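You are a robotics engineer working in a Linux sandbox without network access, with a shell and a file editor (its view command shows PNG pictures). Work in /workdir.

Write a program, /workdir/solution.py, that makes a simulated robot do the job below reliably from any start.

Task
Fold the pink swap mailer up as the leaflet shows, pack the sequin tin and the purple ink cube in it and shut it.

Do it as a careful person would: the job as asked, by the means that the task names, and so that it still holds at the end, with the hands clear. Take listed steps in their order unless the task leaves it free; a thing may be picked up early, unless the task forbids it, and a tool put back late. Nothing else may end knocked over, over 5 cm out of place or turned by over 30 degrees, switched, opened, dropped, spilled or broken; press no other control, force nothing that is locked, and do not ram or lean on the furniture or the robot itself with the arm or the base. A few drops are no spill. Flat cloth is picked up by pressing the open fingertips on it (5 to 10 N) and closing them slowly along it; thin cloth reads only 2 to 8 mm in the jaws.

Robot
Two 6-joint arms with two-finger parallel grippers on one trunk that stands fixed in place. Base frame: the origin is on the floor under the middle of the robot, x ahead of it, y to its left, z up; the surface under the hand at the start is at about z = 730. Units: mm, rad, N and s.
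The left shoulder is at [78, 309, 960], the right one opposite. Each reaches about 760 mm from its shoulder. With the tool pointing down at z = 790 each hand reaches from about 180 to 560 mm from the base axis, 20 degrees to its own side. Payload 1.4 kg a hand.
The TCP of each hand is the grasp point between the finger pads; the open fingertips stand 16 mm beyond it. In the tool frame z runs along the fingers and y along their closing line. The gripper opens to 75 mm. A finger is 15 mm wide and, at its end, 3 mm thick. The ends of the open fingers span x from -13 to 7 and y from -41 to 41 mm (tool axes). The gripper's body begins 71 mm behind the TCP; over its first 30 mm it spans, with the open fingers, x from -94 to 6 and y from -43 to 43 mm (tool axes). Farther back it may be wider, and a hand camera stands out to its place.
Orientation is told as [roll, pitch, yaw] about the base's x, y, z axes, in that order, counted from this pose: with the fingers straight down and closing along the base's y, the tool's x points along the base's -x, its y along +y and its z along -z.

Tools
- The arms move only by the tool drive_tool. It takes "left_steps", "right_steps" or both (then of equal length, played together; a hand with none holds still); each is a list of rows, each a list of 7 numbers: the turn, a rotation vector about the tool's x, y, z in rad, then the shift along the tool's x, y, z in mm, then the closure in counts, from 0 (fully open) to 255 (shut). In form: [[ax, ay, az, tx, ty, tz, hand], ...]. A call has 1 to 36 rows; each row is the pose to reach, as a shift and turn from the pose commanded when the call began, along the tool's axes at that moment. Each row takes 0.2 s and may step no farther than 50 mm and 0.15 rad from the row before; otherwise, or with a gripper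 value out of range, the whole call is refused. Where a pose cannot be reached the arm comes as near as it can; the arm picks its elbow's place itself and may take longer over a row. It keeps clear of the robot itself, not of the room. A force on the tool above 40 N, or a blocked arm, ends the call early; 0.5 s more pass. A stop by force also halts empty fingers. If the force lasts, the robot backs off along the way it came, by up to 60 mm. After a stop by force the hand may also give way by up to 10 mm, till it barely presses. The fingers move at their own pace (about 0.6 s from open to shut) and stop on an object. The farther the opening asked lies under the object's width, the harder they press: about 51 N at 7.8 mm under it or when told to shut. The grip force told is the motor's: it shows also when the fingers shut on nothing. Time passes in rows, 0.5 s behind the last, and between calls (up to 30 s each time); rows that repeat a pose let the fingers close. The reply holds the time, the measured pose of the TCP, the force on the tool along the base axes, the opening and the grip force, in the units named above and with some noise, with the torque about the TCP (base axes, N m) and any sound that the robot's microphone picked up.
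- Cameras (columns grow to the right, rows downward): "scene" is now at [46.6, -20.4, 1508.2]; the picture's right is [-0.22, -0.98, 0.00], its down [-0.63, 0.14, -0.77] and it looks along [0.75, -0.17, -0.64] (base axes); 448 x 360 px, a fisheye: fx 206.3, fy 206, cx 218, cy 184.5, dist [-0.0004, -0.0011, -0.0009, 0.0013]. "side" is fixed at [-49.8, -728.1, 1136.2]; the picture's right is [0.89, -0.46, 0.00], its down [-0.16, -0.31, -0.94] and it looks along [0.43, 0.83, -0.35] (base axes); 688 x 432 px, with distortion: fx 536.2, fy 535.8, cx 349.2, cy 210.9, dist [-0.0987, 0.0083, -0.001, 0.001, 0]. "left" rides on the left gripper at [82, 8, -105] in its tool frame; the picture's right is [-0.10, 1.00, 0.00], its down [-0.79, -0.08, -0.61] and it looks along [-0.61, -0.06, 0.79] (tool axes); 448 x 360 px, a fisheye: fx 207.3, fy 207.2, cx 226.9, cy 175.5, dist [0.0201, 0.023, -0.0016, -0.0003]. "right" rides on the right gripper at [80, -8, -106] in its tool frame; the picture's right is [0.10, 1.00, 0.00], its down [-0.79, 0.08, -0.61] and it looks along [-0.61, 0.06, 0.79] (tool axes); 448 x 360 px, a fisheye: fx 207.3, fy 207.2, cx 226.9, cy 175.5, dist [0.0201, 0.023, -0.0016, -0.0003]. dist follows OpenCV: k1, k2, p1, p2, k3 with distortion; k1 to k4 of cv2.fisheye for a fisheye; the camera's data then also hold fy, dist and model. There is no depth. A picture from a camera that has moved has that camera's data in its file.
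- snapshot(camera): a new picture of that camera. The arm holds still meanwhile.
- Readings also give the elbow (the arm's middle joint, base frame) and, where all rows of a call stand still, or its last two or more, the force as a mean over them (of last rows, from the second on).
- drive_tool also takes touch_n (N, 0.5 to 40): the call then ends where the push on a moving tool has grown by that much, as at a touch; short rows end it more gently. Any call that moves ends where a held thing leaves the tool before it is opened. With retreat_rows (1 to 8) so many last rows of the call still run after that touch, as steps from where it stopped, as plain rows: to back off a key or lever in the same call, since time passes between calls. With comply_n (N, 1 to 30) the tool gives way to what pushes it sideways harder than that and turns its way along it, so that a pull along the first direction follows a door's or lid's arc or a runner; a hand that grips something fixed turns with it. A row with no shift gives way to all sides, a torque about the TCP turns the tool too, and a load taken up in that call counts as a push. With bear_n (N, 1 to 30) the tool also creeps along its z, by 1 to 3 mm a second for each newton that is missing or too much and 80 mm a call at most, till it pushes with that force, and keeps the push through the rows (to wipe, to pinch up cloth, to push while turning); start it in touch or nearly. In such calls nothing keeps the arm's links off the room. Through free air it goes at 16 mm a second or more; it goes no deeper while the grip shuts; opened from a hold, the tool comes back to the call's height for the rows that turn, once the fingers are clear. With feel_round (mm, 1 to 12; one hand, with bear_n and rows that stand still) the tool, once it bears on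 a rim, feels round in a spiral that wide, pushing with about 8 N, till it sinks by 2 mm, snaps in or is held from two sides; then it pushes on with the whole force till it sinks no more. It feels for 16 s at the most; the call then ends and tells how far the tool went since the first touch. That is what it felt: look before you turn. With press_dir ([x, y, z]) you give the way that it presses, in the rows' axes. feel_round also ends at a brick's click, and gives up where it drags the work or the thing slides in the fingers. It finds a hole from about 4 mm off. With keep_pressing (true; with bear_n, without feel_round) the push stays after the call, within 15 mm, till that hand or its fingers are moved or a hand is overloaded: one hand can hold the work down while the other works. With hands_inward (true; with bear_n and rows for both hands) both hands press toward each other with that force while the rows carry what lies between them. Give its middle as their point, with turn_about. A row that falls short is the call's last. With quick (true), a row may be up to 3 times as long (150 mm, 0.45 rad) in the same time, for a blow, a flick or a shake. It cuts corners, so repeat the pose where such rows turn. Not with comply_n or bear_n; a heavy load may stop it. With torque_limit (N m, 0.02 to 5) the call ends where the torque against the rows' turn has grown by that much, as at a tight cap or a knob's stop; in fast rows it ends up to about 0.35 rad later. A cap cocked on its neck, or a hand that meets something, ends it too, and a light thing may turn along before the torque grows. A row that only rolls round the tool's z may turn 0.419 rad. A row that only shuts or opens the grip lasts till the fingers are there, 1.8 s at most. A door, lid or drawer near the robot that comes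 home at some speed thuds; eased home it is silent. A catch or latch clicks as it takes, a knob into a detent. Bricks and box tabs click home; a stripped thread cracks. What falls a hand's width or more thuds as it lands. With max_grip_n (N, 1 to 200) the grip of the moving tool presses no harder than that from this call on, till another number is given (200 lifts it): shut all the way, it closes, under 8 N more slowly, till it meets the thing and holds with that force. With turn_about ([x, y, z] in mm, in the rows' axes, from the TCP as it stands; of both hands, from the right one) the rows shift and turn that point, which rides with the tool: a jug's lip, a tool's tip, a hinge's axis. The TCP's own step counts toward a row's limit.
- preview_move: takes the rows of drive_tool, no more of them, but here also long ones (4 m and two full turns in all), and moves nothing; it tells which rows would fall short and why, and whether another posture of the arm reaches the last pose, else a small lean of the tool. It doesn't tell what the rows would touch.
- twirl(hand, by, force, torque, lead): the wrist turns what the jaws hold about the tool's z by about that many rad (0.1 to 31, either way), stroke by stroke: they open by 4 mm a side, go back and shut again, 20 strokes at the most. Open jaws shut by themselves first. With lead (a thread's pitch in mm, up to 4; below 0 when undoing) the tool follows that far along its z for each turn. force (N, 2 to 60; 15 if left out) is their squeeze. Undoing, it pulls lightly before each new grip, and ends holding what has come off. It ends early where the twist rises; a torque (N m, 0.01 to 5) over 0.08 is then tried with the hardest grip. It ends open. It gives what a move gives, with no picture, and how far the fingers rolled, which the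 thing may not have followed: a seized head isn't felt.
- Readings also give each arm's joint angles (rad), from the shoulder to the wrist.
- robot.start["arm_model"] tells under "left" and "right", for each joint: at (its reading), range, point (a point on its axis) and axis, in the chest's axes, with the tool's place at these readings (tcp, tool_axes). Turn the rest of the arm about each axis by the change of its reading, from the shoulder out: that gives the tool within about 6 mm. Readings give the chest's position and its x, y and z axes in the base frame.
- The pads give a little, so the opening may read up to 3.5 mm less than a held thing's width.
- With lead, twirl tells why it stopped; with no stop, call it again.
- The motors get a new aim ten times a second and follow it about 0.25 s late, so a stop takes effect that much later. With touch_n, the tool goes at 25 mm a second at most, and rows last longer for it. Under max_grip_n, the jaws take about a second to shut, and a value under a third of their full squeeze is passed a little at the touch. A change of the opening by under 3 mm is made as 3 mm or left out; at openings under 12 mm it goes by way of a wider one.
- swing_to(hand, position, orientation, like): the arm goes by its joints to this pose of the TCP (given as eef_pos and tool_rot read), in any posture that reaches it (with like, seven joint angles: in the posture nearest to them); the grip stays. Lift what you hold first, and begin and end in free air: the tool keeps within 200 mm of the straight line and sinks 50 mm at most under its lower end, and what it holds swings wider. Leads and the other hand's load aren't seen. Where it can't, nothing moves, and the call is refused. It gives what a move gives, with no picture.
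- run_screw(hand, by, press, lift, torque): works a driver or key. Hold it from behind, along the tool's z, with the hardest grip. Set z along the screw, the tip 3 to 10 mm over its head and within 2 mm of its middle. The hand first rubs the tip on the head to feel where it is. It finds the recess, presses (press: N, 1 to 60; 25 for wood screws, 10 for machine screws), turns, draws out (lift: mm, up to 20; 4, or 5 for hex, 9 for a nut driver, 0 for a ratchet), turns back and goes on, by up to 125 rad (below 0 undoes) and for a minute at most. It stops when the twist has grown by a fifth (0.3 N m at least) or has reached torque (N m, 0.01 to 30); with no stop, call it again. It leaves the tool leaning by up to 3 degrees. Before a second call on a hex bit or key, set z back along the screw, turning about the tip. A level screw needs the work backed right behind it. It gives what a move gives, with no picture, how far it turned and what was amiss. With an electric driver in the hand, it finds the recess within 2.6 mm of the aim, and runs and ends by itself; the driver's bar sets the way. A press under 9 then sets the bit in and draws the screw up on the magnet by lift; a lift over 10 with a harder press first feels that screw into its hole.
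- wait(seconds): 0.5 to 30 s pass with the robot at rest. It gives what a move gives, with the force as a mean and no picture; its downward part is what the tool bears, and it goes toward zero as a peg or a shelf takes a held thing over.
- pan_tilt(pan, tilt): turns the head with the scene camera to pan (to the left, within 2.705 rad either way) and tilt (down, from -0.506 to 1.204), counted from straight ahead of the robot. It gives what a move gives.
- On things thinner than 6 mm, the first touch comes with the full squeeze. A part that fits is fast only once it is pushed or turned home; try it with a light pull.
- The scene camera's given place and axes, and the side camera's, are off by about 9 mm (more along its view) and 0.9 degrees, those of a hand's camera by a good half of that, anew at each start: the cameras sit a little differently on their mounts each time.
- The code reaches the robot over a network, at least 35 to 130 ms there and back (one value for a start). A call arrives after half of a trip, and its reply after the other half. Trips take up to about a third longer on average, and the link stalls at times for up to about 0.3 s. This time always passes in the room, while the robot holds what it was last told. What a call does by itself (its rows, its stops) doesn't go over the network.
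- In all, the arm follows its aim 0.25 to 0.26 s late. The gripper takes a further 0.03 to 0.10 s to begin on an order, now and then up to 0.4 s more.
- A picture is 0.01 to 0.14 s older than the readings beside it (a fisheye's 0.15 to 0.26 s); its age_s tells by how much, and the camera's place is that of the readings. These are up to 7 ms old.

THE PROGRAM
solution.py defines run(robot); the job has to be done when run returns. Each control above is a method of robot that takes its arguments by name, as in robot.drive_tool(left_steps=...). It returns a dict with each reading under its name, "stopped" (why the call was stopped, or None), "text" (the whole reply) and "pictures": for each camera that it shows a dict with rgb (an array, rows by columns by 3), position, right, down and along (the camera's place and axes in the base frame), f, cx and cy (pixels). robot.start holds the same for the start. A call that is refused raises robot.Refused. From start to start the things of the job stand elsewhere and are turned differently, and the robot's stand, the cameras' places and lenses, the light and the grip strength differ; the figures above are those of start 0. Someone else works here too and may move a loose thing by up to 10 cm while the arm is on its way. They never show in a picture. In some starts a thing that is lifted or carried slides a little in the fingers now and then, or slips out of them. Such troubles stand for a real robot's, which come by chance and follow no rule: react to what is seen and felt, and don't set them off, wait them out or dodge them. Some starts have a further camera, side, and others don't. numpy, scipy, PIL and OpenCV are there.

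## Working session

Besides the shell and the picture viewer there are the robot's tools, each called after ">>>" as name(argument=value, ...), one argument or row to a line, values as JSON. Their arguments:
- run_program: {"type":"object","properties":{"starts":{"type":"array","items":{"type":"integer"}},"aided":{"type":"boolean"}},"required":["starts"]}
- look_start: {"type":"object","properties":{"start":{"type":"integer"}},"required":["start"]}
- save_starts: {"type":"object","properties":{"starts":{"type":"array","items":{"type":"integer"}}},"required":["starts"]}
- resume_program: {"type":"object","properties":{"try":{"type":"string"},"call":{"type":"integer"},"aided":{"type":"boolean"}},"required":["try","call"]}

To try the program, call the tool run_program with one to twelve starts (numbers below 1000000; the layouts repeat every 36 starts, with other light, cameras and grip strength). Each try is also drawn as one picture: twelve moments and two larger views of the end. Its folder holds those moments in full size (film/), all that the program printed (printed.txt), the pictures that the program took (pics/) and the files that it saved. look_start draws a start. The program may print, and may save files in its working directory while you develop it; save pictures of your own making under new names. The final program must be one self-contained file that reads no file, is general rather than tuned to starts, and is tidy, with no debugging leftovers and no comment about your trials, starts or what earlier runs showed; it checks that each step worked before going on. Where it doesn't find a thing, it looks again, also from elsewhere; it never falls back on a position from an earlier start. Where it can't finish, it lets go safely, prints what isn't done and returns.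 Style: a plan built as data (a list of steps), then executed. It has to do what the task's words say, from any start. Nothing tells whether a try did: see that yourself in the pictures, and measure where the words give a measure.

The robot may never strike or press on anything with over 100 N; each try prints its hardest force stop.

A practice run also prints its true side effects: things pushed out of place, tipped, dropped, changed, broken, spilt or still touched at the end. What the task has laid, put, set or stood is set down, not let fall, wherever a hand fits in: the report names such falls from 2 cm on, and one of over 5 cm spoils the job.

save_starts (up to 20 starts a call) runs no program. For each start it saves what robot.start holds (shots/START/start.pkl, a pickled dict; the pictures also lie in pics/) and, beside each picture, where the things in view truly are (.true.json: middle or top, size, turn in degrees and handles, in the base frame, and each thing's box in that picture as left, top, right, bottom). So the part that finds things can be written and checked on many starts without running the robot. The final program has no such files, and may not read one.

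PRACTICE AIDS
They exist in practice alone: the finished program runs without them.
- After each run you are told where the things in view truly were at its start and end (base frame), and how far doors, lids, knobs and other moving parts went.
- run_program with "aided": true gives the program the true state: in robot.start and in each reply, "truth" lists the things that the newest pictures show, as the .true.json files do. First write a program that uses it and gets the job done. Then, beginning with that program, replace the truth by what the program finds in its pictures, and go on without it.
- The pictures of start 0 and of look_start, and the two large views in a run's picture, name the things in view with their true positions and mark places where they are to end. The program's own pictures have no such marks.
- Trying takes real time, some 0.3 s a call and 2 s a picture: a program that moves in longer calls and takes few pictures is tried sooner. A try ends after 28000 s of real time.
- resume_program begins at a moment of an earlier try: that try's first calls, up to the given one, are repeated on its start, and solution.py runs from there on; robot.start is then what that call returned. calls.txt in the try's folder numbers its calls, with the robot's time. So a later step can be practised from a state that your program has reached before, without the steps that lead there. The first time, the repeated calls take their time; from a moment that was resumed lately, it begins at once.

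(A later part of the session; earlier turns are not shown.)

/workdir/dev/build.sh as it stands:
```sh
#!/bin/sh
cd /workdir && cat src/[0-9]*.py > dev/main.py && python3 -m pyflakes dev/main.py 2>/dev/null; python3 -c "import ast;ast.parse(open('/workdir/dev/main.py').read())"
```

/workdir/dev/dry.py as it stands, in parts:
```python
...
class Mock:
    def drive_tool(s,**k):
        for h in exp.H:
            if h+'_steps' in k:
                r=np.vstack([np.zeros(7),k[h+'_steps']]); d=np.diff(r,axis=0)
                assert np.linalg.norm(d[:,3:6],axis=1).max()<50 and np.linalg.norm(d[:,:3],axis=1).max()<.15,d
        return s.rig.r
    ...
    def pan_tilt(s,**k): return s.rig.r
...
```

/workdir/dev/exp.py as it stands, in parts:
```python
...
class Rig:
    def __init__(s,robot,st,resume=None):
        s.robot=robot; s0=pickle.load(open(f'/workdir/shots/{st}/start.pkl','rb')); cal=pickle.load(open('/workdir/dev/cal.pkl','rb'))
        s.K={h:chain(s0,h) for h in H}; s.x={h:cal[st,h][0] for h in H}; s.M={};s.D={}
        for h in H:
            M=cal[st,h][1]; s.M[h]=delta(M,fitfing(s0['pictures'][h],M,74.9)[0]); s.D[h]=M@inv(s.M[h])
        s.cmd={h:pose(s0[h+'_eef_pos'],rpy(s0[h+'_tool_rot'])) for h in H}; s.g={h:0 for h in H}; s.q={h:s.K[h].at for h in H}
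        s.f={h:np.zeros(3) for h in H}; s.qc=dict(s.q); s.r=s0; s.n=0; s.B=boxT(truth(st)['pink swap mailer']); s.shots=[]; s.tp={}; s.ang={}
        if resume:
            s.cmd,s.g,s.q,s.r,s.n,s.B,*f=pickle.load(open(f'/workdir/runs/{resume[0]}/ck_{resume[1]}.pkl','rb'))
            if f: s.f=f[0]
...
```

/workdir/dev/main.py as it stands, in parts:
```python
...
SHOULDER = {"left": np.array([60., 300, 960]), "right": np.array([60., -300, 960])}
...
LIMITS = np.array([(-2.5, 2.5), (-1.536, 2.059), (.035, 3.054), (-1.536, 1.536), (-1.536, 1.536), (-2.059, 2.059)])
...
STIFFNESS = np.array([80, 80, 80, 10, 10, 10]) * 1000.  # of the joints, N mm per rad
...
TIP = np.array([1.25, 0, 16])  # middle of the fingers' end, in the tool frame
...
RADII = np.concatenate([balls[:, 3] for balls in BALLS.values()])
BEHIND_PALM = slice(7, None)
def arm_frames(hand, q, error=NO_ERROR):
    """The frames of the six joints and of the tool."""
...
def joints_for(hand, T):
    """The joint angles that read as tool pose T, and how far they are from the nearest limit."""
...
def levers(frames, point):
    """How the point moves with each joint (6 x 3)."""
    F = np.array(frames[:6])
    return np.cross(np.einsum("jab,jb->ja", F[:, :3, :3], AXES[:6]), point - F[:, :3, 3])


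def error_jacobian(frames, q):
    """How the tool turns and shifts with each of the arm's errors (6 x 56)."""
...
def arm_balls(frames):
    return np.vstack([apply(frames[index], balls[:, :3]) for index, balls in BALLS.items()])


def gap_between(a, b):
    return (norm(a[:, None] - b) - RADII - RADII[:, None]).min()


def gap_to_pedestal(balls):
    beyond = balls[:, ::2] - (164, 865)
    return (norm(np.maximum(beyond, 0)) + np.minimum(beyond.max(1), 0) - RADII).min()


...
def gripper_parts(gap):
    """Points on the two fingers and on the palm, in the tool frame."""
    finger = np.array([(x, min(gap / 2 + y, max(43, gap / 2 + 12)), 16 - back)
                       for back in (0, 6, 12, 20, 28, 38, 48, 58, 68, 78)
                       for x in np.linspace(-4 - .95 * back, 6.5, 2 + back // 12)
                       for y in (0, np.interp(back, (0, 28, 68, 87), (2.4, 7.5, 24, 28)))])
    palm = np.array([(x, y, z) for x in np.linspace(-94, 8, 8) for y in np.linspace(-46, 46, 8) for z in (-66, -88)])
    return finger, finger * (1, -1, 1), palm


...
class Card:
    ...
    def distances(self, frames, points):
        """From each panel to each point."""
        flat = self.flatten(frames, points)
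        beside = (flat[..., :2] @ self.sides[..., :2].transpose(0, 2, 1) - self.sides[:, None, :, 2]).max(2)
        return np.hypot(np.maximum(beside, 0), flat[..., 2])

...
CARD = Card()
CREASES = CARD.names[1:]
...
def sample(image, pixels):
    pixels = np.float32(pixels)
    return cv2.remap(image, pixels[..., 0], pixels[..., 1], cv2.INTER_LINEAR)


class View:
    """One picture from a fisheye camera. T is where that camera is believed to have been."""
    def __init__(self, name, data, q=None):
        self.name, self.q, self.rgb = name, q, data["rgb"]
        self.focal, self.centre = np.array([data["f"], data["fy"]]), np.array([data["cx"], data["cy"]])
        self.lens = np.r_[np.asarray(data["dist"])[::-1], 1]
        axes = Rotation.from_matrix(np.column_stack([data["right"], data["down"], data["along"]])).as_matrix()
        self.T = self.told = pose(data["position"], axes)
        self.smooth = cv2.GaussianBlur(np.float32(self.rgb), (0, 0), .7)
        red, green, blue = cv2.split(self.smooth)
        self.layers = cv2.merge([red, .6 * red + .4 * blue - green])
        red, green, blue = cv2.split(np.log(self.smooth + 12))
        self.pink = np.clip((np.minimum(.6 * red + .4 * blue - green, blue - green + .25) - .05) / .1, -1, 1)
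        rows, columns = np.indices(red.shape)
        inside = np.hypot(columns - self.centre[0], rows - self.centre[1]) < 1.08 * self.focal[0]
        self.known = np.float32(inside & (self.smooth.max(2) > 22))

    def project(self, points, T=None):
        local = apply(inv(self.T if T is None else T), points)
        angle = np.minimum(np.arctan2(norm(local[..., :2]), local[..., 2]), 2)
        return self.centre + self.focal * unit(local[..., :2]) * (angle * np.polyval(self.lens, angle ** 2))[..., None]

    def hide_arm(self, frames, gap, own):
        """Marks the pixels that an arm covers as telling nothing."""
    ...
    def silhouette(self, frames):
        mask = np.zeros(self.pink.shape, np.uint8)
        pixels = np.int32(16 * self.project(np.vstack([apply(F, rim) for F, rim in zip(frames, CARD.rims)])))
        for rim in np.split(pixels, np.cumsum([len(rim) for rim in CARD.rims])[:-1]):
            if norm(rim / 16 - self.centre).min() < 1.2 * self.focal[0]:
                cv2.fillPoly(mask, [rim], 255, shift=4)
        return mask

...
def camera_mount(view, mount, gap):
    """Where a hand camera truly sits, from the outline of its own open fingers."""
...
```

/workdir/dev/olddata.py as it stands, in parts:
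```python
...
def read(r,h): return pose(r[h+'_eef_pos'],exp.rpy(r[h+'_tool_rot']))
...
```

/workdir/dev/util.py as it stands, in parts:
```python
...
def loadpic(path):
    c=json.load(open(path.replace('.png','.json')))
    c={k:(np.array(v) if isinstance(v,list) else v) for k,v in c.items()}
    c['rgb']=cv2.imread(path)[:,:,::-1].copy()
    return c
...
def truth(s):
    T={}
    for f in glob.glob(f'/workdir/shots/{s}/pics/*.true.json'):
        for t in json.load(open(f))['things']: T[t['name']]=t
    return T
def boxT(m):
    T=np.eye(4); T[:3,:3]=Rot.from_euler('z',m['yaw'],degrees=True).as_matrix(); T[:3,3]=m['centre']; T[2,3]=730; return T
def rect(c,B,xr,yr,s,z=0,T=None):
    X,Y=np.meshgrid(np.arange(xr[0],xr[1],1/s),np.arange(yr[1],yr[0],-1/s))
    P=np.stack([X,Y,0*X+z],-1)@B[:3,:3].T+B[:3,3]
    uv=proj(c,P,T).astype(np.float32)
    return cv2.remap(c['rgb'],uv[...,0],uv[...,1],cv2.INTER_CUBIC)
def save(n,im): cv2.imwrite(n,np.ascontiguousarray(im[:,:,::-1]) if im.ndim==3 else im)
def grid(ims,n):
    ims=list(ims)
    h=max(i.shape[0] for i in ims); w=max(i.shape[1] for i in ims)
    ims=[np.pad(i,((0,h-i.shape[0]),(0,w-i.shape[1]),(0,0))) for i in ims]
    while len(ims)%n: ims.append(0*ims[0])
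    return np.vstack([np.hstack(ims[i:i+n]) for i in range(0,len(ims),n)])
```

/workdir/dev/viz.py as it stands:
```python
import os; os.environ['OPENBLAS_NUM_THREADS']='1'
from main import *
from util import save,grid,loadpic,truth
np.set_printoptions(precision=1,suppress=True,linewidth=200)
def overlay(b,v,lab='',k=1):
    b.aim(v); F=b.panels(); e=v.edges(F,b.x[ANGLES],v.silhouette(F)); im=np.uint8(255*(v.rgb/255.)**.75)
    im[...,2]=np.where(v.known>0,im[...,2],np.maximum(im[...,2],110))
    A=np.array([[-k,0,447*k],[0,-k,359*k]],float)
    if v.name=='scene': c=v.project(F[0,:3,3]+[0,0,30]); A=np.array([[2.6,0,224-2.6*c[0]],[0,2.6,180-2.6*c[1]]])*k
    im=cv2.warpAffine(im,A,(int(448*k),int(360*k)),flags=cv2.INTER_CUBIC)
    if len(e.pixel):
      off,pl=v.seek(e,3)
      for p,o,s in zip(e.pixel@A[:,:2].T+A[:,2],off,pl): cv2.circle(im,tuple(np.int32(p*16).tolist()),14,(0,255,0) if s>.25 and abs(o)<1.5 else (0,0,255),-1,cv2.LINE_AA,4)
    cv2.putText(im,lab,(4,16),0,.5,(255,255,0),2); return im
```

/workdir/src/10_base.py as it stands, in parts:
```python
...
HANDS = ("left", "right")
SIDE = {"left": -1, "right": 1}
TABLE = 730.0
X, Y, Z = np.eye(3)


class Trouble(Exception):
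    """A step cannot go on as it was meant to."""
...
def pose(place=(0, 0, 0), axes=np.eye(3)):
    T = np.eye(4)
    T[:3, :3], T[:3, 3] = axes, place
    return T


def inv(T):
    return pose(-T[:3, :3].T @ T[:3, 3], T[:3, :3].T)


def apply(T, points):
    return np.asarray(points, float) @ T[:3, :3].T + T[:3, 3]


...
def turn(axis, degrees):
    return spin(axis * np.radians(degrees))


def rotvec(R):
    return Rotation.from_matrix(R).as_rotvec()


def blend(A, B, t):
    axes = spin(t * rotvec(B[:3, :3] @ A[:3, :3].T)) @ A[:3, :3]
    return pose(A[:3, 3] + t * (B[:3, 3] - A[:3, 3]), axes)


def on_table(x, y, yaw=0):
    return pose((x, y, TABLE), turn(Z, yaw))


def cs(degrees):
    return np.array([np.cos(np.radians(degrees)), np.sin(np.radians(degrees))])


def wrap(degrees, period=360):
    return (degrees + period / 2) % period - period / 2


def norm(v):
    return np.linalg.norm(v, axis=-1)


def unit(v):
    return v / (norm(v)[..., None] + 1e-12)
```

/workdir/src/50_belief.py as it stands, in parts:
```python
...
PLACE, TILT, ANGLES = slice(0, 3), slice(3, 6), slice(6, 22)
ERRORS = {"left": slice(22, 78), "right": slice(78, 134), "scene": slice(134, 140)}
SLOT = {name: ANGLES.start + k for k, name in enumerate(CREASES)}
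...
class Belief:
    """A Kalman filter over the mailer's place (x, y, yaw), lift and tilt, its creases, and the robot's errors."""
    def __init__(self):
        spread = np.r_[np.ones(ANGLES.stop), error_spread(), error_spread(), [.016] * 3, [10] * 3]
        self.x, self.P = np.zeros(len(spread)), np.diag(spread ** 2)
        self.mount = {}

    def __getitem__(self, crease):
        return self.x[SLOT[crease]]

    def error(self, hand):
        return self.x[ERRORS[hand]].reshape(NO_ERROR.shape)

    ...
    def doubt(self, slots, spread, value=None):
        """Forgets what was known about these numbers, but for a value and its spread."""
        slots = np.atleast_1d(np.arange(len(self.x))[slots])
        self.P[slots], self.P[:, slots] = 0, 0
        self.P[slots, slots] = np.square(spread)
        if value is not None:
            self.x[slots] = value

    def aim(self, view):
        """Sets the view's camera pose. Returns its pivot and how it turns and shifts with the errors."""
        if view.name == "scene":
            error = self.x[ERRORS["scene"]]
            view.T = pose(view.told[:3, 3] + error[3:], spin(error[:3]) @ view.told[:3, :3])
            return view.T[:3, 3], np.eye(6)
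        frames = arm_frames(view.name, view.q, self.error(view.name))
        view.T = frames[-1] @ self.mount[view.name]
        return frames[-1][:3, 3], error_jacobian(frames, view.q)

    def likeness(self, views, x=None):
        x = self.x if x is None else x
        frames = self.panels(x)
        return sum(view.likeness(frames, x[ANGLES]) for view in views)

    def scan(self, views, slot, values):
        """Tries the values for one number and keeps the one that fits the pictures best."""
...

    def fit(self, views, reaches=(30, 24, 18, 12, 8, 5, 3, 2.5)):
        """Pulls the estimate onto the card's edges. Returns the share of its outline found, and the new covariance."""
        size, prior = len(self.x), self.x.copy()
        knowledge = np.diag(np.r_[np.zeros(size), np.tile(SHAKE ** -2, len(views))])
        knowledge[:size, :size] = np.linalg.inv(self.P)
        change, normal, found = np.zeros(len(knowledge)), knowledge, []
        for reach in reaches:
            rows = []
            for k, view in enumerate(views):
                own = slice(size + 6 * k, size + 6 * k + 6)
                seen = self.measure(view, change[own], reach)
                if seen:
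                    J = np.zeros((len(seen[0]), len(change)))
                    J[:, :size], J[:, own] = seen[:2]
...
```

View /tmp/a.jpg

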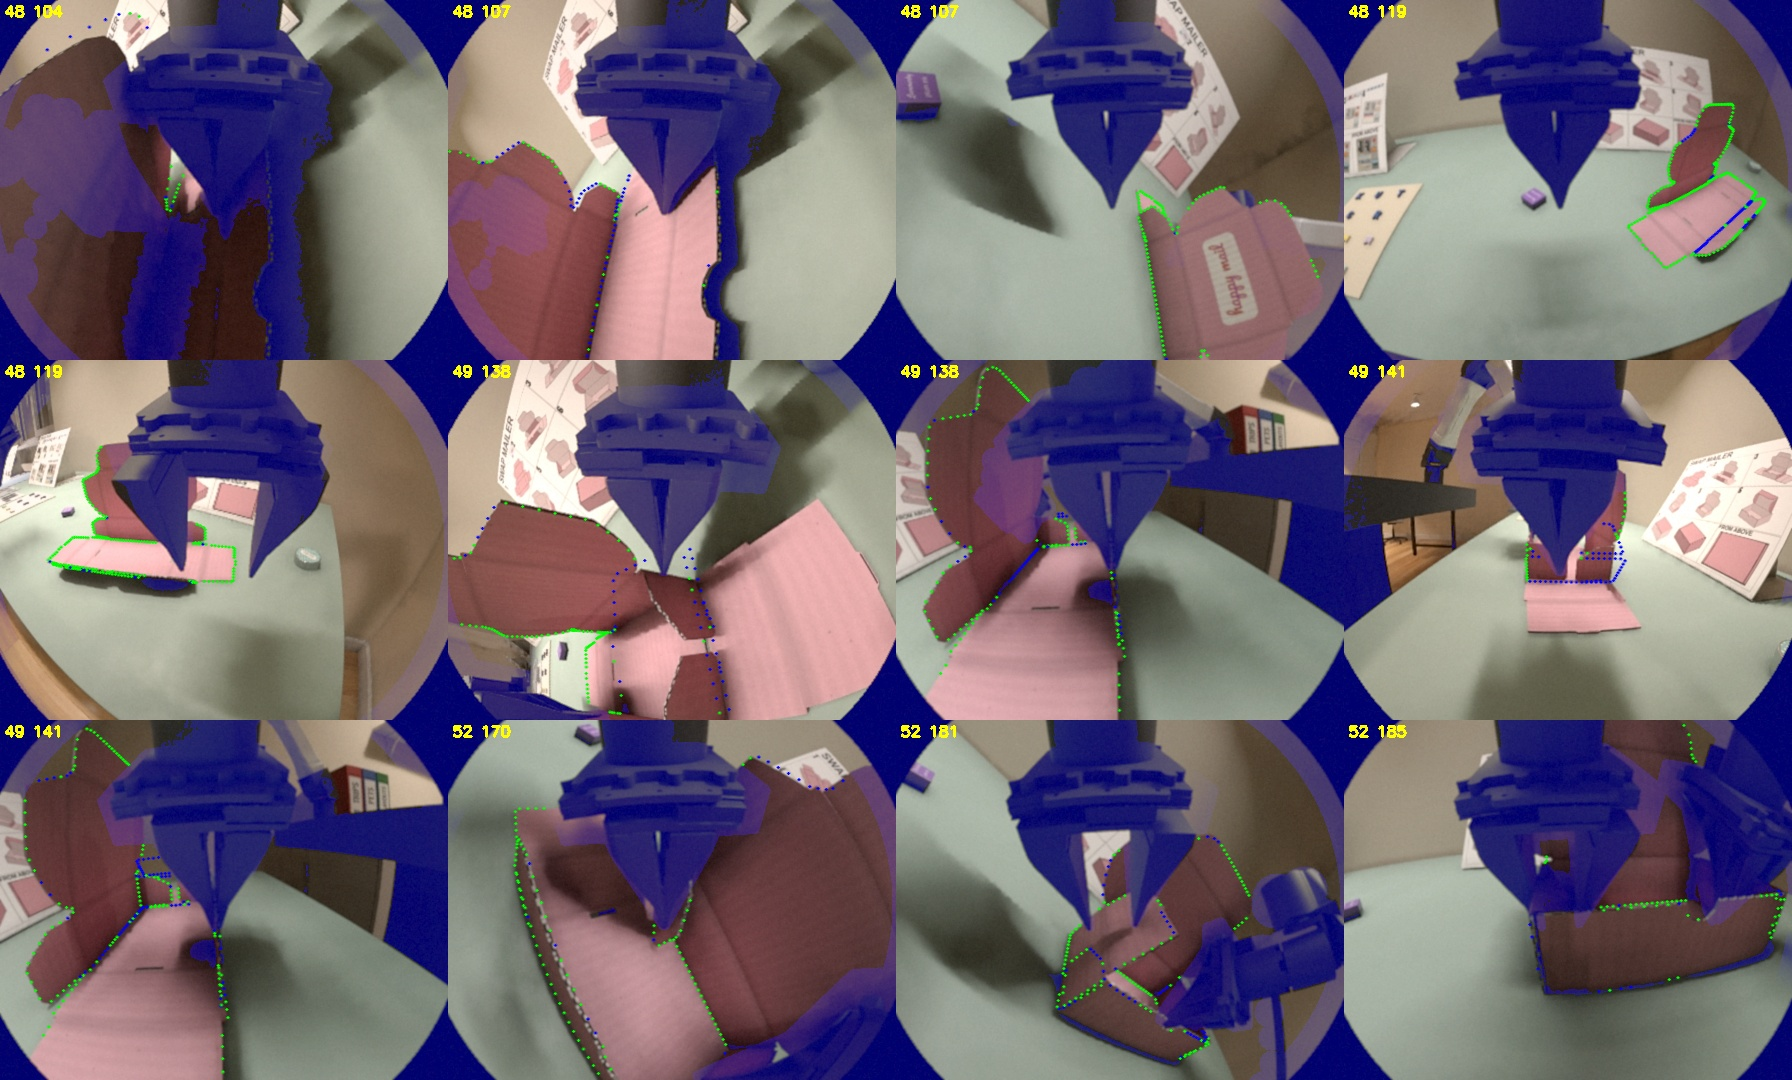

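```bash
cd /workdir
python3 - <<'E'
s=open('src/40_view.py').read()
s=s.replace("""        rows, columns = np.indices(red.shape)
        inside = np.hypot(columns - self.centre[0], rows - self.centre[1]) < 1.08 * self.focal[0]
        self.known = np.float32(inside & (self.smooth.max(2) > 22))
""","""        self.pink *= np.minimum(self.smooth.max(2) / 30, 1)
        rows, columns = np.indices(red.shape)
        self.known = np.float32(np.hypot(columns - self.centre[0], rows - self.centre[1]) < 1.1 * self.focal[0])
""")
open('src/40_view.py','w').write(s)
s=open('src/20_arm.py').read()
s=s.replace("    return finger, finger * (1, -1, 1), palm","    return finger, finger * (1, -1, 1), np.vstack([palm, [(-20, -36, -140), (-20, 36, -140)]])")
open('src/20_arm.py','w').write(s)
E
cat > /tmp/t2.py <<'E'
import sys; sys.path.insert(0,'/workdir/dev')
from util import *
ims=[]
for s in range(36):
    T=truth(s); c=loadpic(f'shots/{s}/pics/000_scene.png'); B=boxT(dict(yaw=-90,centre=[0,0,0]))
    im=np.ascontiguousarray(rect(c,B,(-620,620),(100,860),.25))
    cv2.circle(im,(155,int((860-400)/4)),50,(0,0,255),1); cv2.putText(im,str(s),(3,180),0,.6,(255,255,0),2); ims.append(im)
    if s==0: print([(k,v.get('centre'),v.get('size')) for k,v in T.items() if 'swap mailer' not in k])
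save('/tmp/a.jpg',grid(ims,6))
E
python3 /tmp/t2.py
```

```text
[('sequin tin', [276.0, -311.0, 739.0], [48.0, 48.0, 18.0]), ('purple ink cube', [468.0, 210.0, 739.0], [33.0, 33.0, 19.0]), ('teal pennant', [282.0, 485.0, 738.0], [16.0, 18.0, 6.0]), ('purple pennant', [352.0, 460.0, 738.0], [16.0, 18.0, 6.0]), ('yellow pennant', [352.0, 535.0, 738.0], [16.0, 18.0, 6.0]), ('pink pennant', [282.0, 585.0, 738.0], [16.0, 18.0, 6.0]), ('beige release board', [387.0, 532.0, 732.0], [235.0, 290.0, 5.0]), ('letter r sticker', [422.0, 485.0, 738.0], [17.0, 24.0, 6.0])]
```

View /tmp/a.jpg

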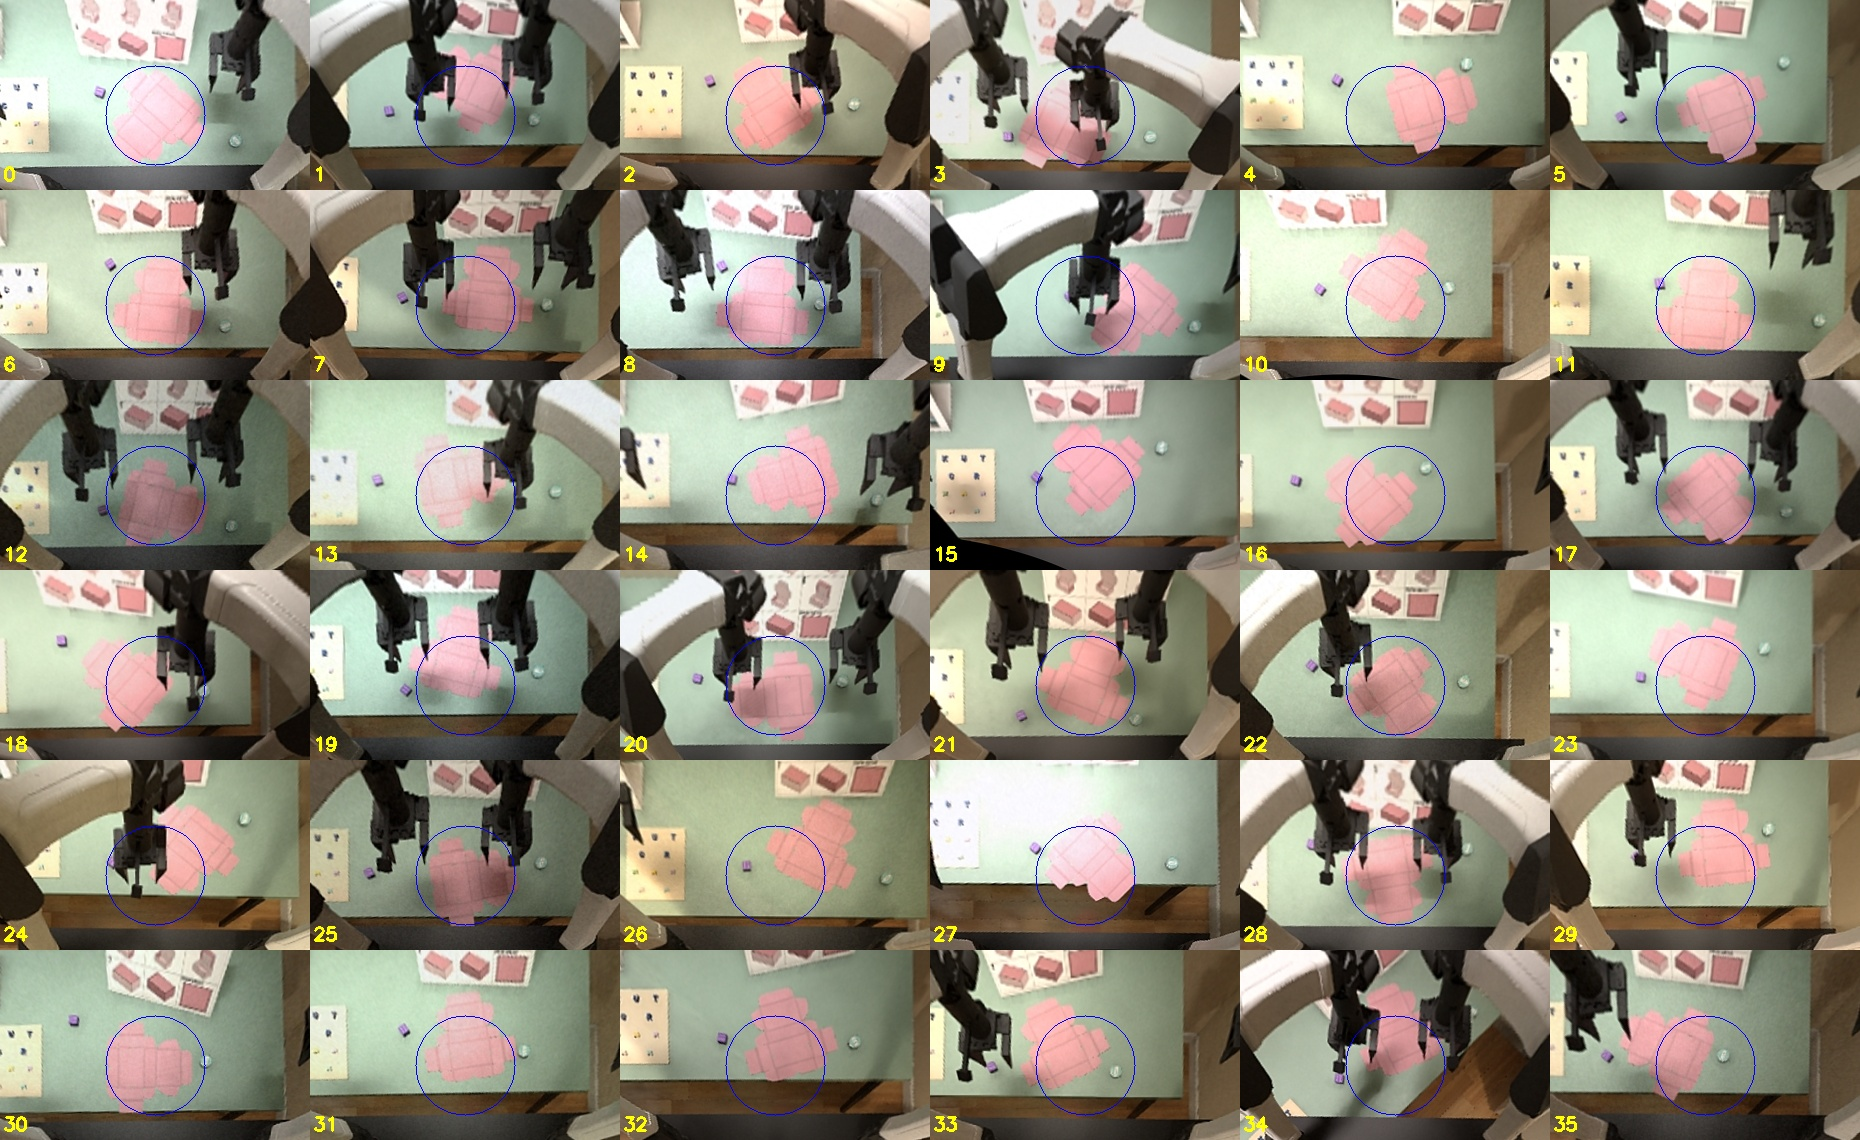

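```bash
cd /workdir/src && python3 - <<'E'
s=open('50_belief.py').read()
s=s.replace('''        self.mount = {}

''','''        self.mount = {}
        self.settled = dict.fromkeys(CREASES, 0.)  # creases that lie flat or are locked

''')
s=s.replace('''    def error(self, hand):''','''    @property
    def box(self):
        return on_table(*self.x[PLACE])

    def spread(self, crease):
        return np.sqrt(self.P[SLOT[crease], SLOT[crease]])

    def error(self, hand):''')
s=s.replace('''    def aim(self, view):''','''    def expect(self, crease, value, spread=8):
        self.settled.pop(crease, None)
        self.doubt(SLOT[crease], spread, value)

    def allow(self, shift, held):
        """The mailer may have moved by about this many mm since the last look."""
        self.P[PLACE, PLACE] += np.diag(np.square([shift, shift, shift / 2]))
        self.P[ANGLES, ANGLES] += np.eye(len(CREASES)) * min(shift, 4) ** 2
        self.doubt(TILT, [3, 3, 2] if held else [.3, .15, .15], 0)
        for crease, value in self.settled.items():
            self.doubt(SLOT[crease], 2 if held or value else .5, value)

    def aim(self, view):''')
s=s.replace("def fit(self, views, reaches=","def fit(self, views, prior, reaches=").replace("        size, prior = len(self.x), self.x.copy()\n","        size = len(self.x)\n").replace("change, normal, found = np.zeros(len(knowledge)), knowledge, []","change, normal, found = np.r_[self.x - prior, np.zeros(6 * len(views))], knowledge, []")
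s=s.rstrip('\n')+'''

    def search(self, view):
        """Finds the mailer, in its believed shape, anywhere in a picture of the head camera."""
        self.aim(view)
        ground = view.project(GROUND)
        seen, best = np.pad(sample(view.pink * view.known, ground), 60), None
        x, (row, column) = self.x.copy(), cell((400, 0))
        for yaw in range(-180, 180, 5):
            x[PLACE] = *GROUND[row, column, :2], yaw
            shape = np.float32(sample(view.silhouette(self.panels(x)), ground[row - 60:row + 61, column - 60:column + 61])) / 255
            pattern = shape - .6 * cv2.GaussianBlur(shape, (0, 0), 5)
            _, score, _, (j, i) = cv2.minMaxLoc(cv2.matchTemplate(seen, pattern, cv2.TM_CCORR))
            best = max(best or (score,), (score, *GROUND[i, j, :2], yaw))
        self.doubt(PLACE, [12, 12, 5], best[1:])

    def update(self, views, unsure):
        """Takes in pictures. unsure gives, for some creases, the range in which they have to be sought."""
        prior = self.x.copy()
        share, P = self.fit(views, prior)
        for crease, (low, high) in unsure.items():
            self.scan(views, SLOT[crease], np.r_[self[crease], np.arange(low, high + 1, 3.)])
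            prior[SLOT[crease]] = self[crease]
            share, P = self.fit(views, prior, (12, 8, 5, 3, 2.5))
        return share, P


'''
open('50_belief.py','w').write(s)
s=open('10_base.py').read()
s=s.replace('''X, Y, Z = np.eye(3)
''','''X, Y, Z = np.eye(3)
CELL = 5  # of the map of the table
GROUND = np.stack(np.broadcast_arrays(np.arange(100, 900, CELL)[:, None], np.arange(-650, 650, CELL), TABLE), -1)
''').replace('''def cs(degrees):''','''def cell(points):
    """The rows and columns of the table's map in which the points lie."""
    index = np.round((np.asarray(points)[..., :2] - GROUND[0, 0, :2]) / CELL).astype(int)
    return tuple(np.clip(index, 0, np.subtract(GROUND.shape[:2], 1)).T)


def cs(degrees):''')
open('10_base.py','w').write(s)
E
cat > 60_motion.py <<'E'
# ---------------------------------------------------------------- moving

# A pose of the fingers, the point on them that works, the force that it is to give, and the opening.
Way = namedtuple("Way", "T tip force gap", defaults=(TIP, np.zeros(3), None))
# The same for one row of a call, by joint angles.
Row = namedtuple("Row", "q tip force gap")


def leaning(toward, lean, roll=0):
    """Tool axes with the fingers leaning from straight down toward a compass direction."""
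    return turn(Z, toward) @ turn(Y, -lean) @ turn(Z, roll) @ np.diag([-1., 1, -1])


def jaws(closing, pointing):
    """Tool axes from the line along which the jaws close and the way that the fingers point."""
    z = unit(np.asarray(pointing, float))
    y = unit(closing - z * (z @ closing))
    return np.column_stack([np.cross(y, z), y, z])


def outward(hand, point):
    """The compass direction from the shoulder to the point."""
    return np.degrees(np.arctan2(point[1] - SHOULDER[hand][1], point[0] - SHOULDER[hand][0]))


class Stance:
    """Makes ways in a frame. They are written for the frame's right half; sign -1 mirrors them."""

    def __init__(self, frame, sign=1):
        self.frame, self.sign = frame, sign

    def __call__(self, point, axes, tip=TIP, force=(0, 0, 0), gap=None):
        mirror, flip = np.array([self.sign, 1, 1]), np.array([1, self.sign, 1])
        axes, tip = mirror[:, None] * axes * flip, flip * tip
        return Way(self.frame @ pose(mirror * point - axes @ tip, axes), tip, self.frame[:3, :3] @ (mirror * force), gap)


over_table = Stance(on_table(0, 0))


def shifted(way, by):
    return way._replace(T=pose(by) @ way.T)


def drawn_back(way, by):
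    return shifted(way, -by * way.T[:3, 2])


class Arms:
    """Moves the true fingertips: it allows for the arms' errors, and bends their soft joints for a wanted force."""

    def __init__(self, robot, belief):
        self.robot, self.belief, self.reply = robot, belief, robot.start
        self.rows = {hand: Row(None, TIP, None, self.opening(hand)) for hand in HANDS}
        self.sent, self.clicks = {}, 0
        for hand in HANDS:
            self.start_afresh(hand)

    def start_afresh(self, hand):
        self.sent[hand] = self.reading(hand)
        self.rows[hand] = self.rows[hand]._replace(q=self.joints(hand), force=np.zeros(3))

    def reading(self, hand):
        axes = Rotation.from_euler("xyz", self.reply[hand + "_tool_rot"]).as_matrix() @ leaning(0, 0)
        return pose(self.reply[hand + "_eef_pos"], axes)

    def opening(self, hand):
        return self.reply[hand + "_finger_gap"]

    def joints(self, hand):
        return joints_for(hand, self.reading(hand))[0]

    def frames(self, hand, q=None):
        return arm_frames(hand, self.joints(hand) if q is None else q, self.belief.error(hand))

    def aim(self, hand, **changes):
        """The way that the hand was last sent to."""
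        q, *rest = self.rows[hand]
        return Way(self.frames(hand, q)[-1], *rest)._replace(**changes)

    def lag(self, hand):
        """From where the working point is to where it was sent."""
        way = self.aim(hand)
        return apply(way.T, way.tip) - apply(self.frames(hand)[-1], way.tip)

    def solve(self, hand, T):
        q, room = joints_for(hand, T)
        for _ in range(4):
            q, room = joints_for(hand, T @ inv(self.frames(hand, q)[-1]) @ arm_frames(hand, q)[-1])
        return q, room

    def reaches(self, hand, ways, spare=.05):
        for way in ways:
            q, room = self.solve(hand, way.T)
            if room < spare or gap_to_pedestal(arm_balls(arm_frames(hand, q))) < 25:
                return False
        return True

    def command(self, hand, row):
        frames = arm_frames(hand, row.q)
        q = row.q + levers(frames, apply(frames[-1], row.tip)) @ row.force / STIFFNESS
        return arm_frames(hand, np.clip(q, LIMITS[:, 0] + .01, LIMITS[:, 1] - .01))

    def drive(self, rows, hold=0, **options):
        rows = {hand: line + line[-1:] * hold for hand, line in rows.items()}
        frames = {hand: [self.command(hand, row) for row in rows.get(hand, [self.rows[hand]])] for hand in HANDS}
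        left, right = np.broadcast_arrays(*([arm_balls(F) for F in frames[hand]] for hand in HANDS))
        room = [min(gap_between(a, b), gap_to_pedestal(a), gap_to_pedestal(b)) for a, b in zip(left, right)]
        if min(room) < min(5, room[0] - 1):
            raise Trouble("an arm would come too near the robot itself")
        for first in range(0, len(left), 36):
            steps = {}
            for hand, line in rows.items():
                part = list(zip(frames[hand], line))[first:first + 36]
                moves = [(inv(self.sent[hand]) @ F[-1], row.gap) for F, row in part]
                steps[hand + "_steps"] = [[*rotvec(D[:3, :3]), *D[:3, 3], int(round(np.clip(255 - 3.4 * gap, 0, 255)))]
                                          for D, gap in moves]
            self.reply = self.robot.drive_tool(**steps, **options)
            self.clicks += "click" in str(self.reply.get("heard"))
            last = min(first + 36, len(left)) - 1
            for hand, line in rows.items():
                self.sent[hand], self.rows[hand] = frames[hand][last][-1], line[last]
            halted = [hand for hand in HANDS
                      if self.reply["stopped"] or any(key.startswith(hand + " hand out of reach") for key in self.reply)]
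            for hand in halted:
                self.start_afresh(hand)
            if halted:
                raise Trouble(self.reply["stopped"] or f"the {halted[0]} hand fell short")

    def move(self, paths, speed=120, hold=0, **options):
        """Takes hands along straight lines through their ways, in step with each other."""
        last, rows = {hand: self.aim(hand) for hand in paths}, {hand: [] for hand in paths}
        for k in range(max(map(len, paths.values()))):
            goal = {hand: ways[min(k, len(ways) - 1)] for hand, ways in paths.items()}
            count = 1 + int(max(max(5 * norm(b.T[:3, 3] - a.T[:3, 3]) / speed, norm(b.force - a.force) / 2.5,
                                    norm(rotvec(a.T[:3, :3].T @ b.T[:3, :3])) / .12)
                                for a, b in zip(last.values(), goal.values())))
            for hand, b in goal.items():
                a = last[hand]
                last[hand] = b = b._replace(gap=a.gap if b.gap is None else b.gap)
                for t in np.arange(1, count + 1) / count:
                    q, room = self.solve(hand, blend(a.T, b.T, t))
                    if room < -.03:
                        raise Trouble(f"the {hand} hand cannot reach there")
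                    rows[hand].append(Row(q, b.tip, a.force + t * (b.force - a.force), a.gap + t * (b.gap - a.gap)))
        self.drive(rows, hold, **options)

    def swing(self, hand, postures, gap):
        """Takes a free hand through postures by its joints."""
        rows, last = [], self.rows[hand].q
        for q in postures:
            samples = [arm_frames(hand, p)[-1] for p in np.linspace(last, q, 9)]
            steps = [inv(A) @ B for A, B in zip(samples, samples[1:])]
            count = 1 + int(8 * max(max(norm(D[:3, 3]) / 36, norm(rotvec(D[:3, :3])) / .135) for D in steps))
            rows += [Row(p, TIP, np.zeros(3), gap) for p in np.linspace(last, q, count + 1)[1:]]
            last = q
        self.drive({hand: rows}, hold=1)

    def grip(self, hand, gap, **options):
        self.drive({hand: [self.rows[hand]._replace(gap=gap)]}, hold=3, **options)
        return self.opening(hand)

    def settle(self, hand, most=2):
        """Against springy card: changes the push, by a few N at most, till the working point is where it was sent."""
        for _ in range(2):
            row, lag = self.rows[hand], self.lag(hand)
            if norm(lag) < 2:
                break
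            frames = arm_frames(hand, row.q)
            J = levers(frames, apply(frames[-1], row.tip))
            more = .85 * np.linalg.solve(J.T @ (J / STIFFNESS[:, None]), lag)
            self.drive({hand: [row._replace(force=row.force + more * min(1, most / norm(more)))]}, hold=1)


E
cat > 70_job.py <<'E'
# ---------------------------------------------------------------- looking and getting about

CAMERAS = ("left", "right", "scene")


def other(hand):
    return HANDS[hand == "left"]


def rest(hand):
    return over_table((300, -400 * SIDE[hand], 190), leaning(0, 5), gap=75)


class Job:
    """What the steps share: the arms, the estimate, and a map of the table."""

    def __init__(self, robot):
        self.robot, self.belief = robot, Belief()
        self.arms = Arms(robot, self.belief)
        self.found = False
        self.bare = np.zeros(GROUND.shape[:2], bool)  # where the table's top was seen
        self.headroom = np.full(GROUND.shape[:2], 1e3)  # distance to the nearest tall thing
        self.things = {}
        self.holder = None  # the hand that holds the mailer

    def view(self, camera):
        data = self.robot.snapshot(camera=camera)["pictures"][camera]
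        view = View(camera, data, self.arms.joints(camera) if camera in HANDS else None)
        if camera in HANDS and camera not in self.belief.mount:
            self.belief.mount[camera] = inv(self.arms.reading(camera)) @ view.told
        self.belief.aim(view)
        for hand in HANDS:
            view.hide_arm(self.arms.frames(hand), self.arms.opening(hand), hand == camera)
        return view

    def look(self, cameras=CAMERAS, shift=6, unsure=None):
        """Takes pictures and finds the mailer in them, first near its believed place and then anywhere."""
        belief, unsure = self.belief, unsure or {}
        belief.allow(shift, self.holder is not None)
        views = [self.view(camera) for camera in cameras]
        before = belief.x.copy(), belief.P.copy()
        share, P = belief.update(views, unsure) if self.found else (0, None)
        if share < .75:
            views += [] if "scene" in cameras else [self.view("scene")]
            near = belief.likeness(views) if self.found else -np.inf, share, belief.x, P
            belief.x = before[0].copy()
            belief.search(next(view for view in views if view.name == "scene"))
            loose = {crease: (belief[crease] - 45, belief[crease] + 45) for crease in CREASES if crease not in belief.settled}
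            share, P = belief.update(views, {**loose, **unsure})
            if belief.likeness(views) < near[0]:
                _, share, belief.x, P = near
        if share < .6:
            belief.x, belief.P = before
            raise Trouble("the mailer is not seen well enough")
        belief.P, self.found = P, True
        for view in views:
            belief.aim(view)
        return views

    def clearance(self, hand, q, gap, panels):
        """How far the hand and arm stay from everything known."""
        frames = self.arms.frames(hand, q)
        balls = arm_balls(frames)
        points = np.vstack([balls[BEHIND_PALM], apply(frames[-1], np.vstack(gripper_parts(round(gap))))])
        radii = np.pad(RADII[BEHIND_PALM], (0, len(points) - len(RADII[BEHIND_PALM])))
        height = points[:, 2] - TABLE
        apart = [height + 8, self.headroom[cell(points)] + .2 * height]
        apart += [np.maximum(norm(points[:, :2] - place[:2]) - 26, height - 14) for place in self.things.values()]
        if self.found:
            apart += list(CARD.distances(panels, points))
        read, beside = arm_balls(arm_frames(hand, q)), arm_balls(self.arms.command(other(hand), self.arms.rows[other(hand)]))
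        return min((apart - radii).min(), gap_to_pedestal(read), gap_between(read, beside),
                   gap_between(balls, arm_balls(self.arms.frames(other(hand)))))

    def travel(self, hand, way):
        """Takes a free hand to the way, round whatever is between."""
        arms, panels = self.arms, self.belief.panels()
        here = arms.aim(hand)
        gap = here.gap if way.gap is None else way.gap

        def stops(way):
            away = unit((way.T[:3, 3] - panels[0, :3, 3]) * (1, 1, 0))
            detours = [0 * Z, -55 * way.T[:3, 2], 50 * Z, 120 * Z, 80 * away + 25 * Z, 120 * away + 110 * Z,
                       -130 * SIDE[hand] * Y + 40 * Z, -110 * way.T[:3, 2]]
            solved = [arms.solve(hand, w.T) for w in [shifted(way, by) for by in detours] + [rest(hand)]]
            return [tuple(q) if room > 0 else None for q, room in solved]

        @lru_cache(None)
        def room(a, b):
            count = 2 + int(abs(np.subtract(a, b)) @ (500, 450, 350, 250, 200, 100) / 30)
            return min(self.clearance(hand, q, max(gap, here.gap), panels) for q in np.linspace(a, b, count))

        def length(route):
            return norm(np.diff(route, axis=0) * (500, 450, 350, 250, 200, 100)).sum()

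        starts, ends = [tuple(arms.rows[hand].q)] + stops(here)[1:], stops(way)
        if ends[0] is None:
            raise Trouble(f"the {hand} hand cannot reach there")
        routes = sorted(((starts[0], a, b, ends[0]) for a in starts for b in ends if a and b), key=length)
        for wanted in (20, 10, 3):
            need = {q: min(wanted, room(q, q) - 1.5) for q in (starts[0], ends[0])}
            for route in routes:
                if all(room(a, b) >= min(need.get(a, wanted), need.get(b, wanted)) for a, b in zip(route, route[1:])):
                    return arms.swing(hand, [b for a, b in zip(route, route[1:]) if a != b] or route[-1:], gap)
        raise Trouble(f"there is no free way for the {hand} hand")


E
cat > 80_setup.py <<'E'
# ---------------------------------------------------------------- steps: getting ready

def find_mailer(job):
    job.robot.pan_tilt(pan=0, tilt=1.12)
    for hand in sorted(HANDS, key=lambda hand: SIDE[hand] * job.arms.reading(hand)[1, 3]):
        job.travel(hand, rest(hand))
    job.look(["scene"])


def viewpoints(job, hand, boldness, random):
    """Poses of many kinds from which the hand's camera sees the flat blank."""
    middle, panels = apply(job.belief.box, (0, 40, 0)), job.belief.panels()
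    for _ in range(400):
        place = (middle[:2] + (400, -60 * SIDE[hand])) / 2 + random.uniform(-1, 1, 2) * (100, 190)
        toward, lean, roll = random.uniform((-40, 0, -130), (70, 65, 50)) * boldness
        way = over_table((*place, random.uniform(70, 150)),
                         leaning(outward(hand, place) + SIDE[hand] * toward, lean, SIDE[hand] * roll), gap=75)
        q, room = job.arms.solve(hand, way.T)
        sight = unit(apply(inv(way.T @ job.belief.mount[hand]), middle))
        if room > .15 and sight[2] > .8 and sight[1] < .05 and job.clearance(hand, q, 75, panels) > 50:
            yield way, q


def calibrate(job, hand, boldness):
    """Shows the blank to the hand's camera from the postures that the estimate is least sure of."""
    belief, random, mounts = job.belief, np.random.default_rng(len(boldness)), []

    def unsureness(choice):
        J = error_jacobian(job.arms.frames(hand, choice[1]), choice[1])[3:]
        return np.trace(J @ belief.P[ERRORS[hand], ERRORS[hand]] @ J.T)

    if hand not in belief.mount:
        job.view(hand)
    for bold in boldness:
        choices = list(itertools.islice(viewpoints(job, hand, bold, random), 12))
        if not choices:
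            continue
        job.travel(hand, max(choices, key=unsureness)[0])
        view = job.look([hand], shift=.1)[0]
        mounts.append(camera_mount(view, inv(job.arms.reading(hand)) @ view.told, job.arms.opening(hand))[:3, 3])
        change = np.median(mounts, 0) - belief.mount[hand][:3, 3]
        belief.mount[hand][:3, 3] += change
        belief.error(hand)[6, 3:6] -= change
    job.travel(hand, rest(hand))


E
cat > 99_plan.py <<'E'
# ---------------------------------------------------------------- the plan

Step = namedtuple("Step", "name action arguments check tries", defaults=((), None, 3))

PLAN = [
    Step("find the mailer", find_mailer),
    Step("calibrate the left arm", calibrate, ("left", (.2, .4, .6, .8, 1, 1, 1, 1))),
    Step("calibrate the right arm", calibrate, ("right", (.2, .4, .6, .8, 1, 1, 1, 1))),
]


def carry_out(job, step):
    """Tries a step till its check holds. Returns what is amiss, or None."""
    amiss = None
    for _ in range(step.tries):
        try:
            step.action(job, *step.arguments)
            if step.check is None or step.check(job, *step.arguments):
                return None
            amiss = "it did not come out as it should"
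        except (Trouble, job.robot.Refused) as trouble:
            amiss = str(trouble)
        print(f"{step.name}: {amiss}")
    return amiss
E
cd /workdir && dev/build.sh && cat > dev/harness.py <<'E'
"""dev wrapper: logs truth beside each look, keeps overlays and checkpoints"""
import sys,pickle,time,traceback,os
from viz import *
import main
SH={'front wall':'front','back wall':'back','lid':'lid','tuck flap':'tuck'}
for s in HANDS: SH.update({s+' '+k:s+' '+v for k,v in {'front ear':'front ear','back ear':'back ear','lid wing':'wing','outer wall':'outer','wall top':'top','inner wall':'inner'}.items()})
ab=lambda k:''.join(w[0] for w in k.split()).upper()
class Spy:
    def __init__(s,robot,n=0): s.r=robot; s.n=n; s.start=robot.start; s.Refused=robot.Refused; s.T={}; s.pics=0; s.t=0
    def __getattr__(s,k):
        def f(**a):
            r=getattr(s.r,k)(**a); s.n+=1; s.pics+=k=='snapshot'; s.t=r.get('t',s.t)
            if k=='snapshot': s.T.update({t['name']:t for t in r.get('truth',[])})
            if r.get('heard'): log('HEARD',r['heard'])
            if r.get('stopped'): log('STOP',r['stopped'])
            return r
        return f
LOG=None; spy=None
def log(*a): LOG.write(f'{spy.n} '+' '.join(map(str,a))+'\n'); LOG.flush()
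def where(d=2):
    f=sys._getframe(d); return f'{f.f_code.co_name}:{f.f_lineno}'
look0=Job.look; move0=Arms.move; count=0
def look(job,*a,**k):
    global count
    spy.T={}; V=[]; view0=job.view; job.view=lambda c:(V.append(view0(c)),V[-1])[1]; err=None; b=job.belief; S=[]
    pre=pickle.dumps(b); up=b.update; b.update=lambda *a:(r:=up(*a),S.append(round(float(r[0]),2)))[0]
    try: r=look0(job,*a,**k)
    except Trouble as e: err=e
    del job.view,b.update
    m=spy.T.get('pink swap mailer'); tr={SH[n[17:]]:t['now'] for n,t in spy.T.items() if n[17:] in SH and 'now' in t}
    d=b.x[PLACE]-[*m['centre'][:2],m['yaw']] if m else np.zeros(3); d[2]=wrap(d[2])
    ang=' '.join(f"{ab(c)}={b[c]:.0f}"+(f"/{tr[c]:.0f}" if c in tr else '')+('!' if c in tr and abs(tr[c]-b[c])>6 else '') for c in CREASES if c not in b.settled or abs(tr.get(c,b[c])-b[c])>6)
    log('look',where(),''.join(v.name[0] for v in V),S,b.x[PLACE].round(),'d',d,f"tilt{m['tilt']}" if m and m['tilt'] else '',ang,'FAIL' if err else '')
    os.makedirs('ov',exist_ok=True); save(f'ov/{spy.n:04d}.jpg',np.hstack([overlay(b,v,f'{spy.n} {where()}') for v in V]))
    pickle.dump((pre,[(v.name,v.q,v.data,np.packbits(v.known>0)) for v in V],a,k,job.holder,m,tr),open(f'ov/{spy.n:04d}.pkl','wb'))
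    if err: raise err
    return r
def move(arms,paths,*a,**k):
    w=where()
    try: move0(arms,paths,*a,**k)
    except Trouble as e: log('move',w,'TROUBLE',e); raise
    R=arms.belief.box[:3,:3].T
    log('move',w,*[f"{h[0]} lag {R@arms.lag(h)} F {R@arms.reply[h+'_force']} g {arms.opening(h)}" for h in paths])
init0=View.__init__
def init(v,name,data,q=None): init0(v,name,data,q); v.data=data
def run(robot,resume=None,until=None,extra=None,first=None):
    global LOG,spy
    View.__init__=init; Job.look=look; Arms.move=move; LOG=open('log.txt','w'); spy=Spy(robot); job=Job(spy); k0=0; t0=time.time()
    main.print=lambda *a:(log('PRINT',*a),print(spy.n,*a))
    if resume:
        job,k0,spy.n=pickle.load(open(f'/workdir/runs/{resume[0]}/ck_{resume[1]}.pkl','rb')); job.robot=job.arms.robot=spy
        for k,v in vars(Job(spy)).items(): vars(job).setdefault(k,v)
    for k,step in enumerate(PLAN):
        if k<(k0 if first is None else first): continue
        log('STEP',k,step.name)
        bad=main.carry_out(job,step)
        if bad: print('FAILED',k,step.name); break
        job.robot=job.arms.robot=None; pickle.dump((job,k+1,spy.n),open(f'ck_{spy.n}.pkl','wb')); job.robot=job.arms.robot=spy
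        if k==until: break
    if extra: extra(job)
    log('END',f'sim {spy.t:.0f} real {time.time()-t0:.0f} cpu {time.process_time():.0f} pics {spy.pics}')
E
cat > solution.py <<'E'
import sys; sys.path.insert(0,'/workdir/dev')
import harness,pickle
from main import *
def extra(job):
    V=[job.view(c) for c in CAMERAS]; T=dict(job.robot.T)
    for h,n in (('left','purple ink cube'),('right','sequin tin')):
        p=np.array(harness.truth(int(__import__('os').getcwd().split('start')[-1])%36)[n]['centre'][:2]); a=outward(h,p)
        for lean in (15,35):
            try: job.travel(h,over_table((*p,60),leaning(a,lean),gap=75)); V.append(job.view(h))
            except Trouble as e: print(e)
    pickle.dump((job.belief,V,job.robot.T),open('views.pkl','wb'))
def run(robot): harness.run(robot,extra=extra)
E
```

```text
(no output)
```

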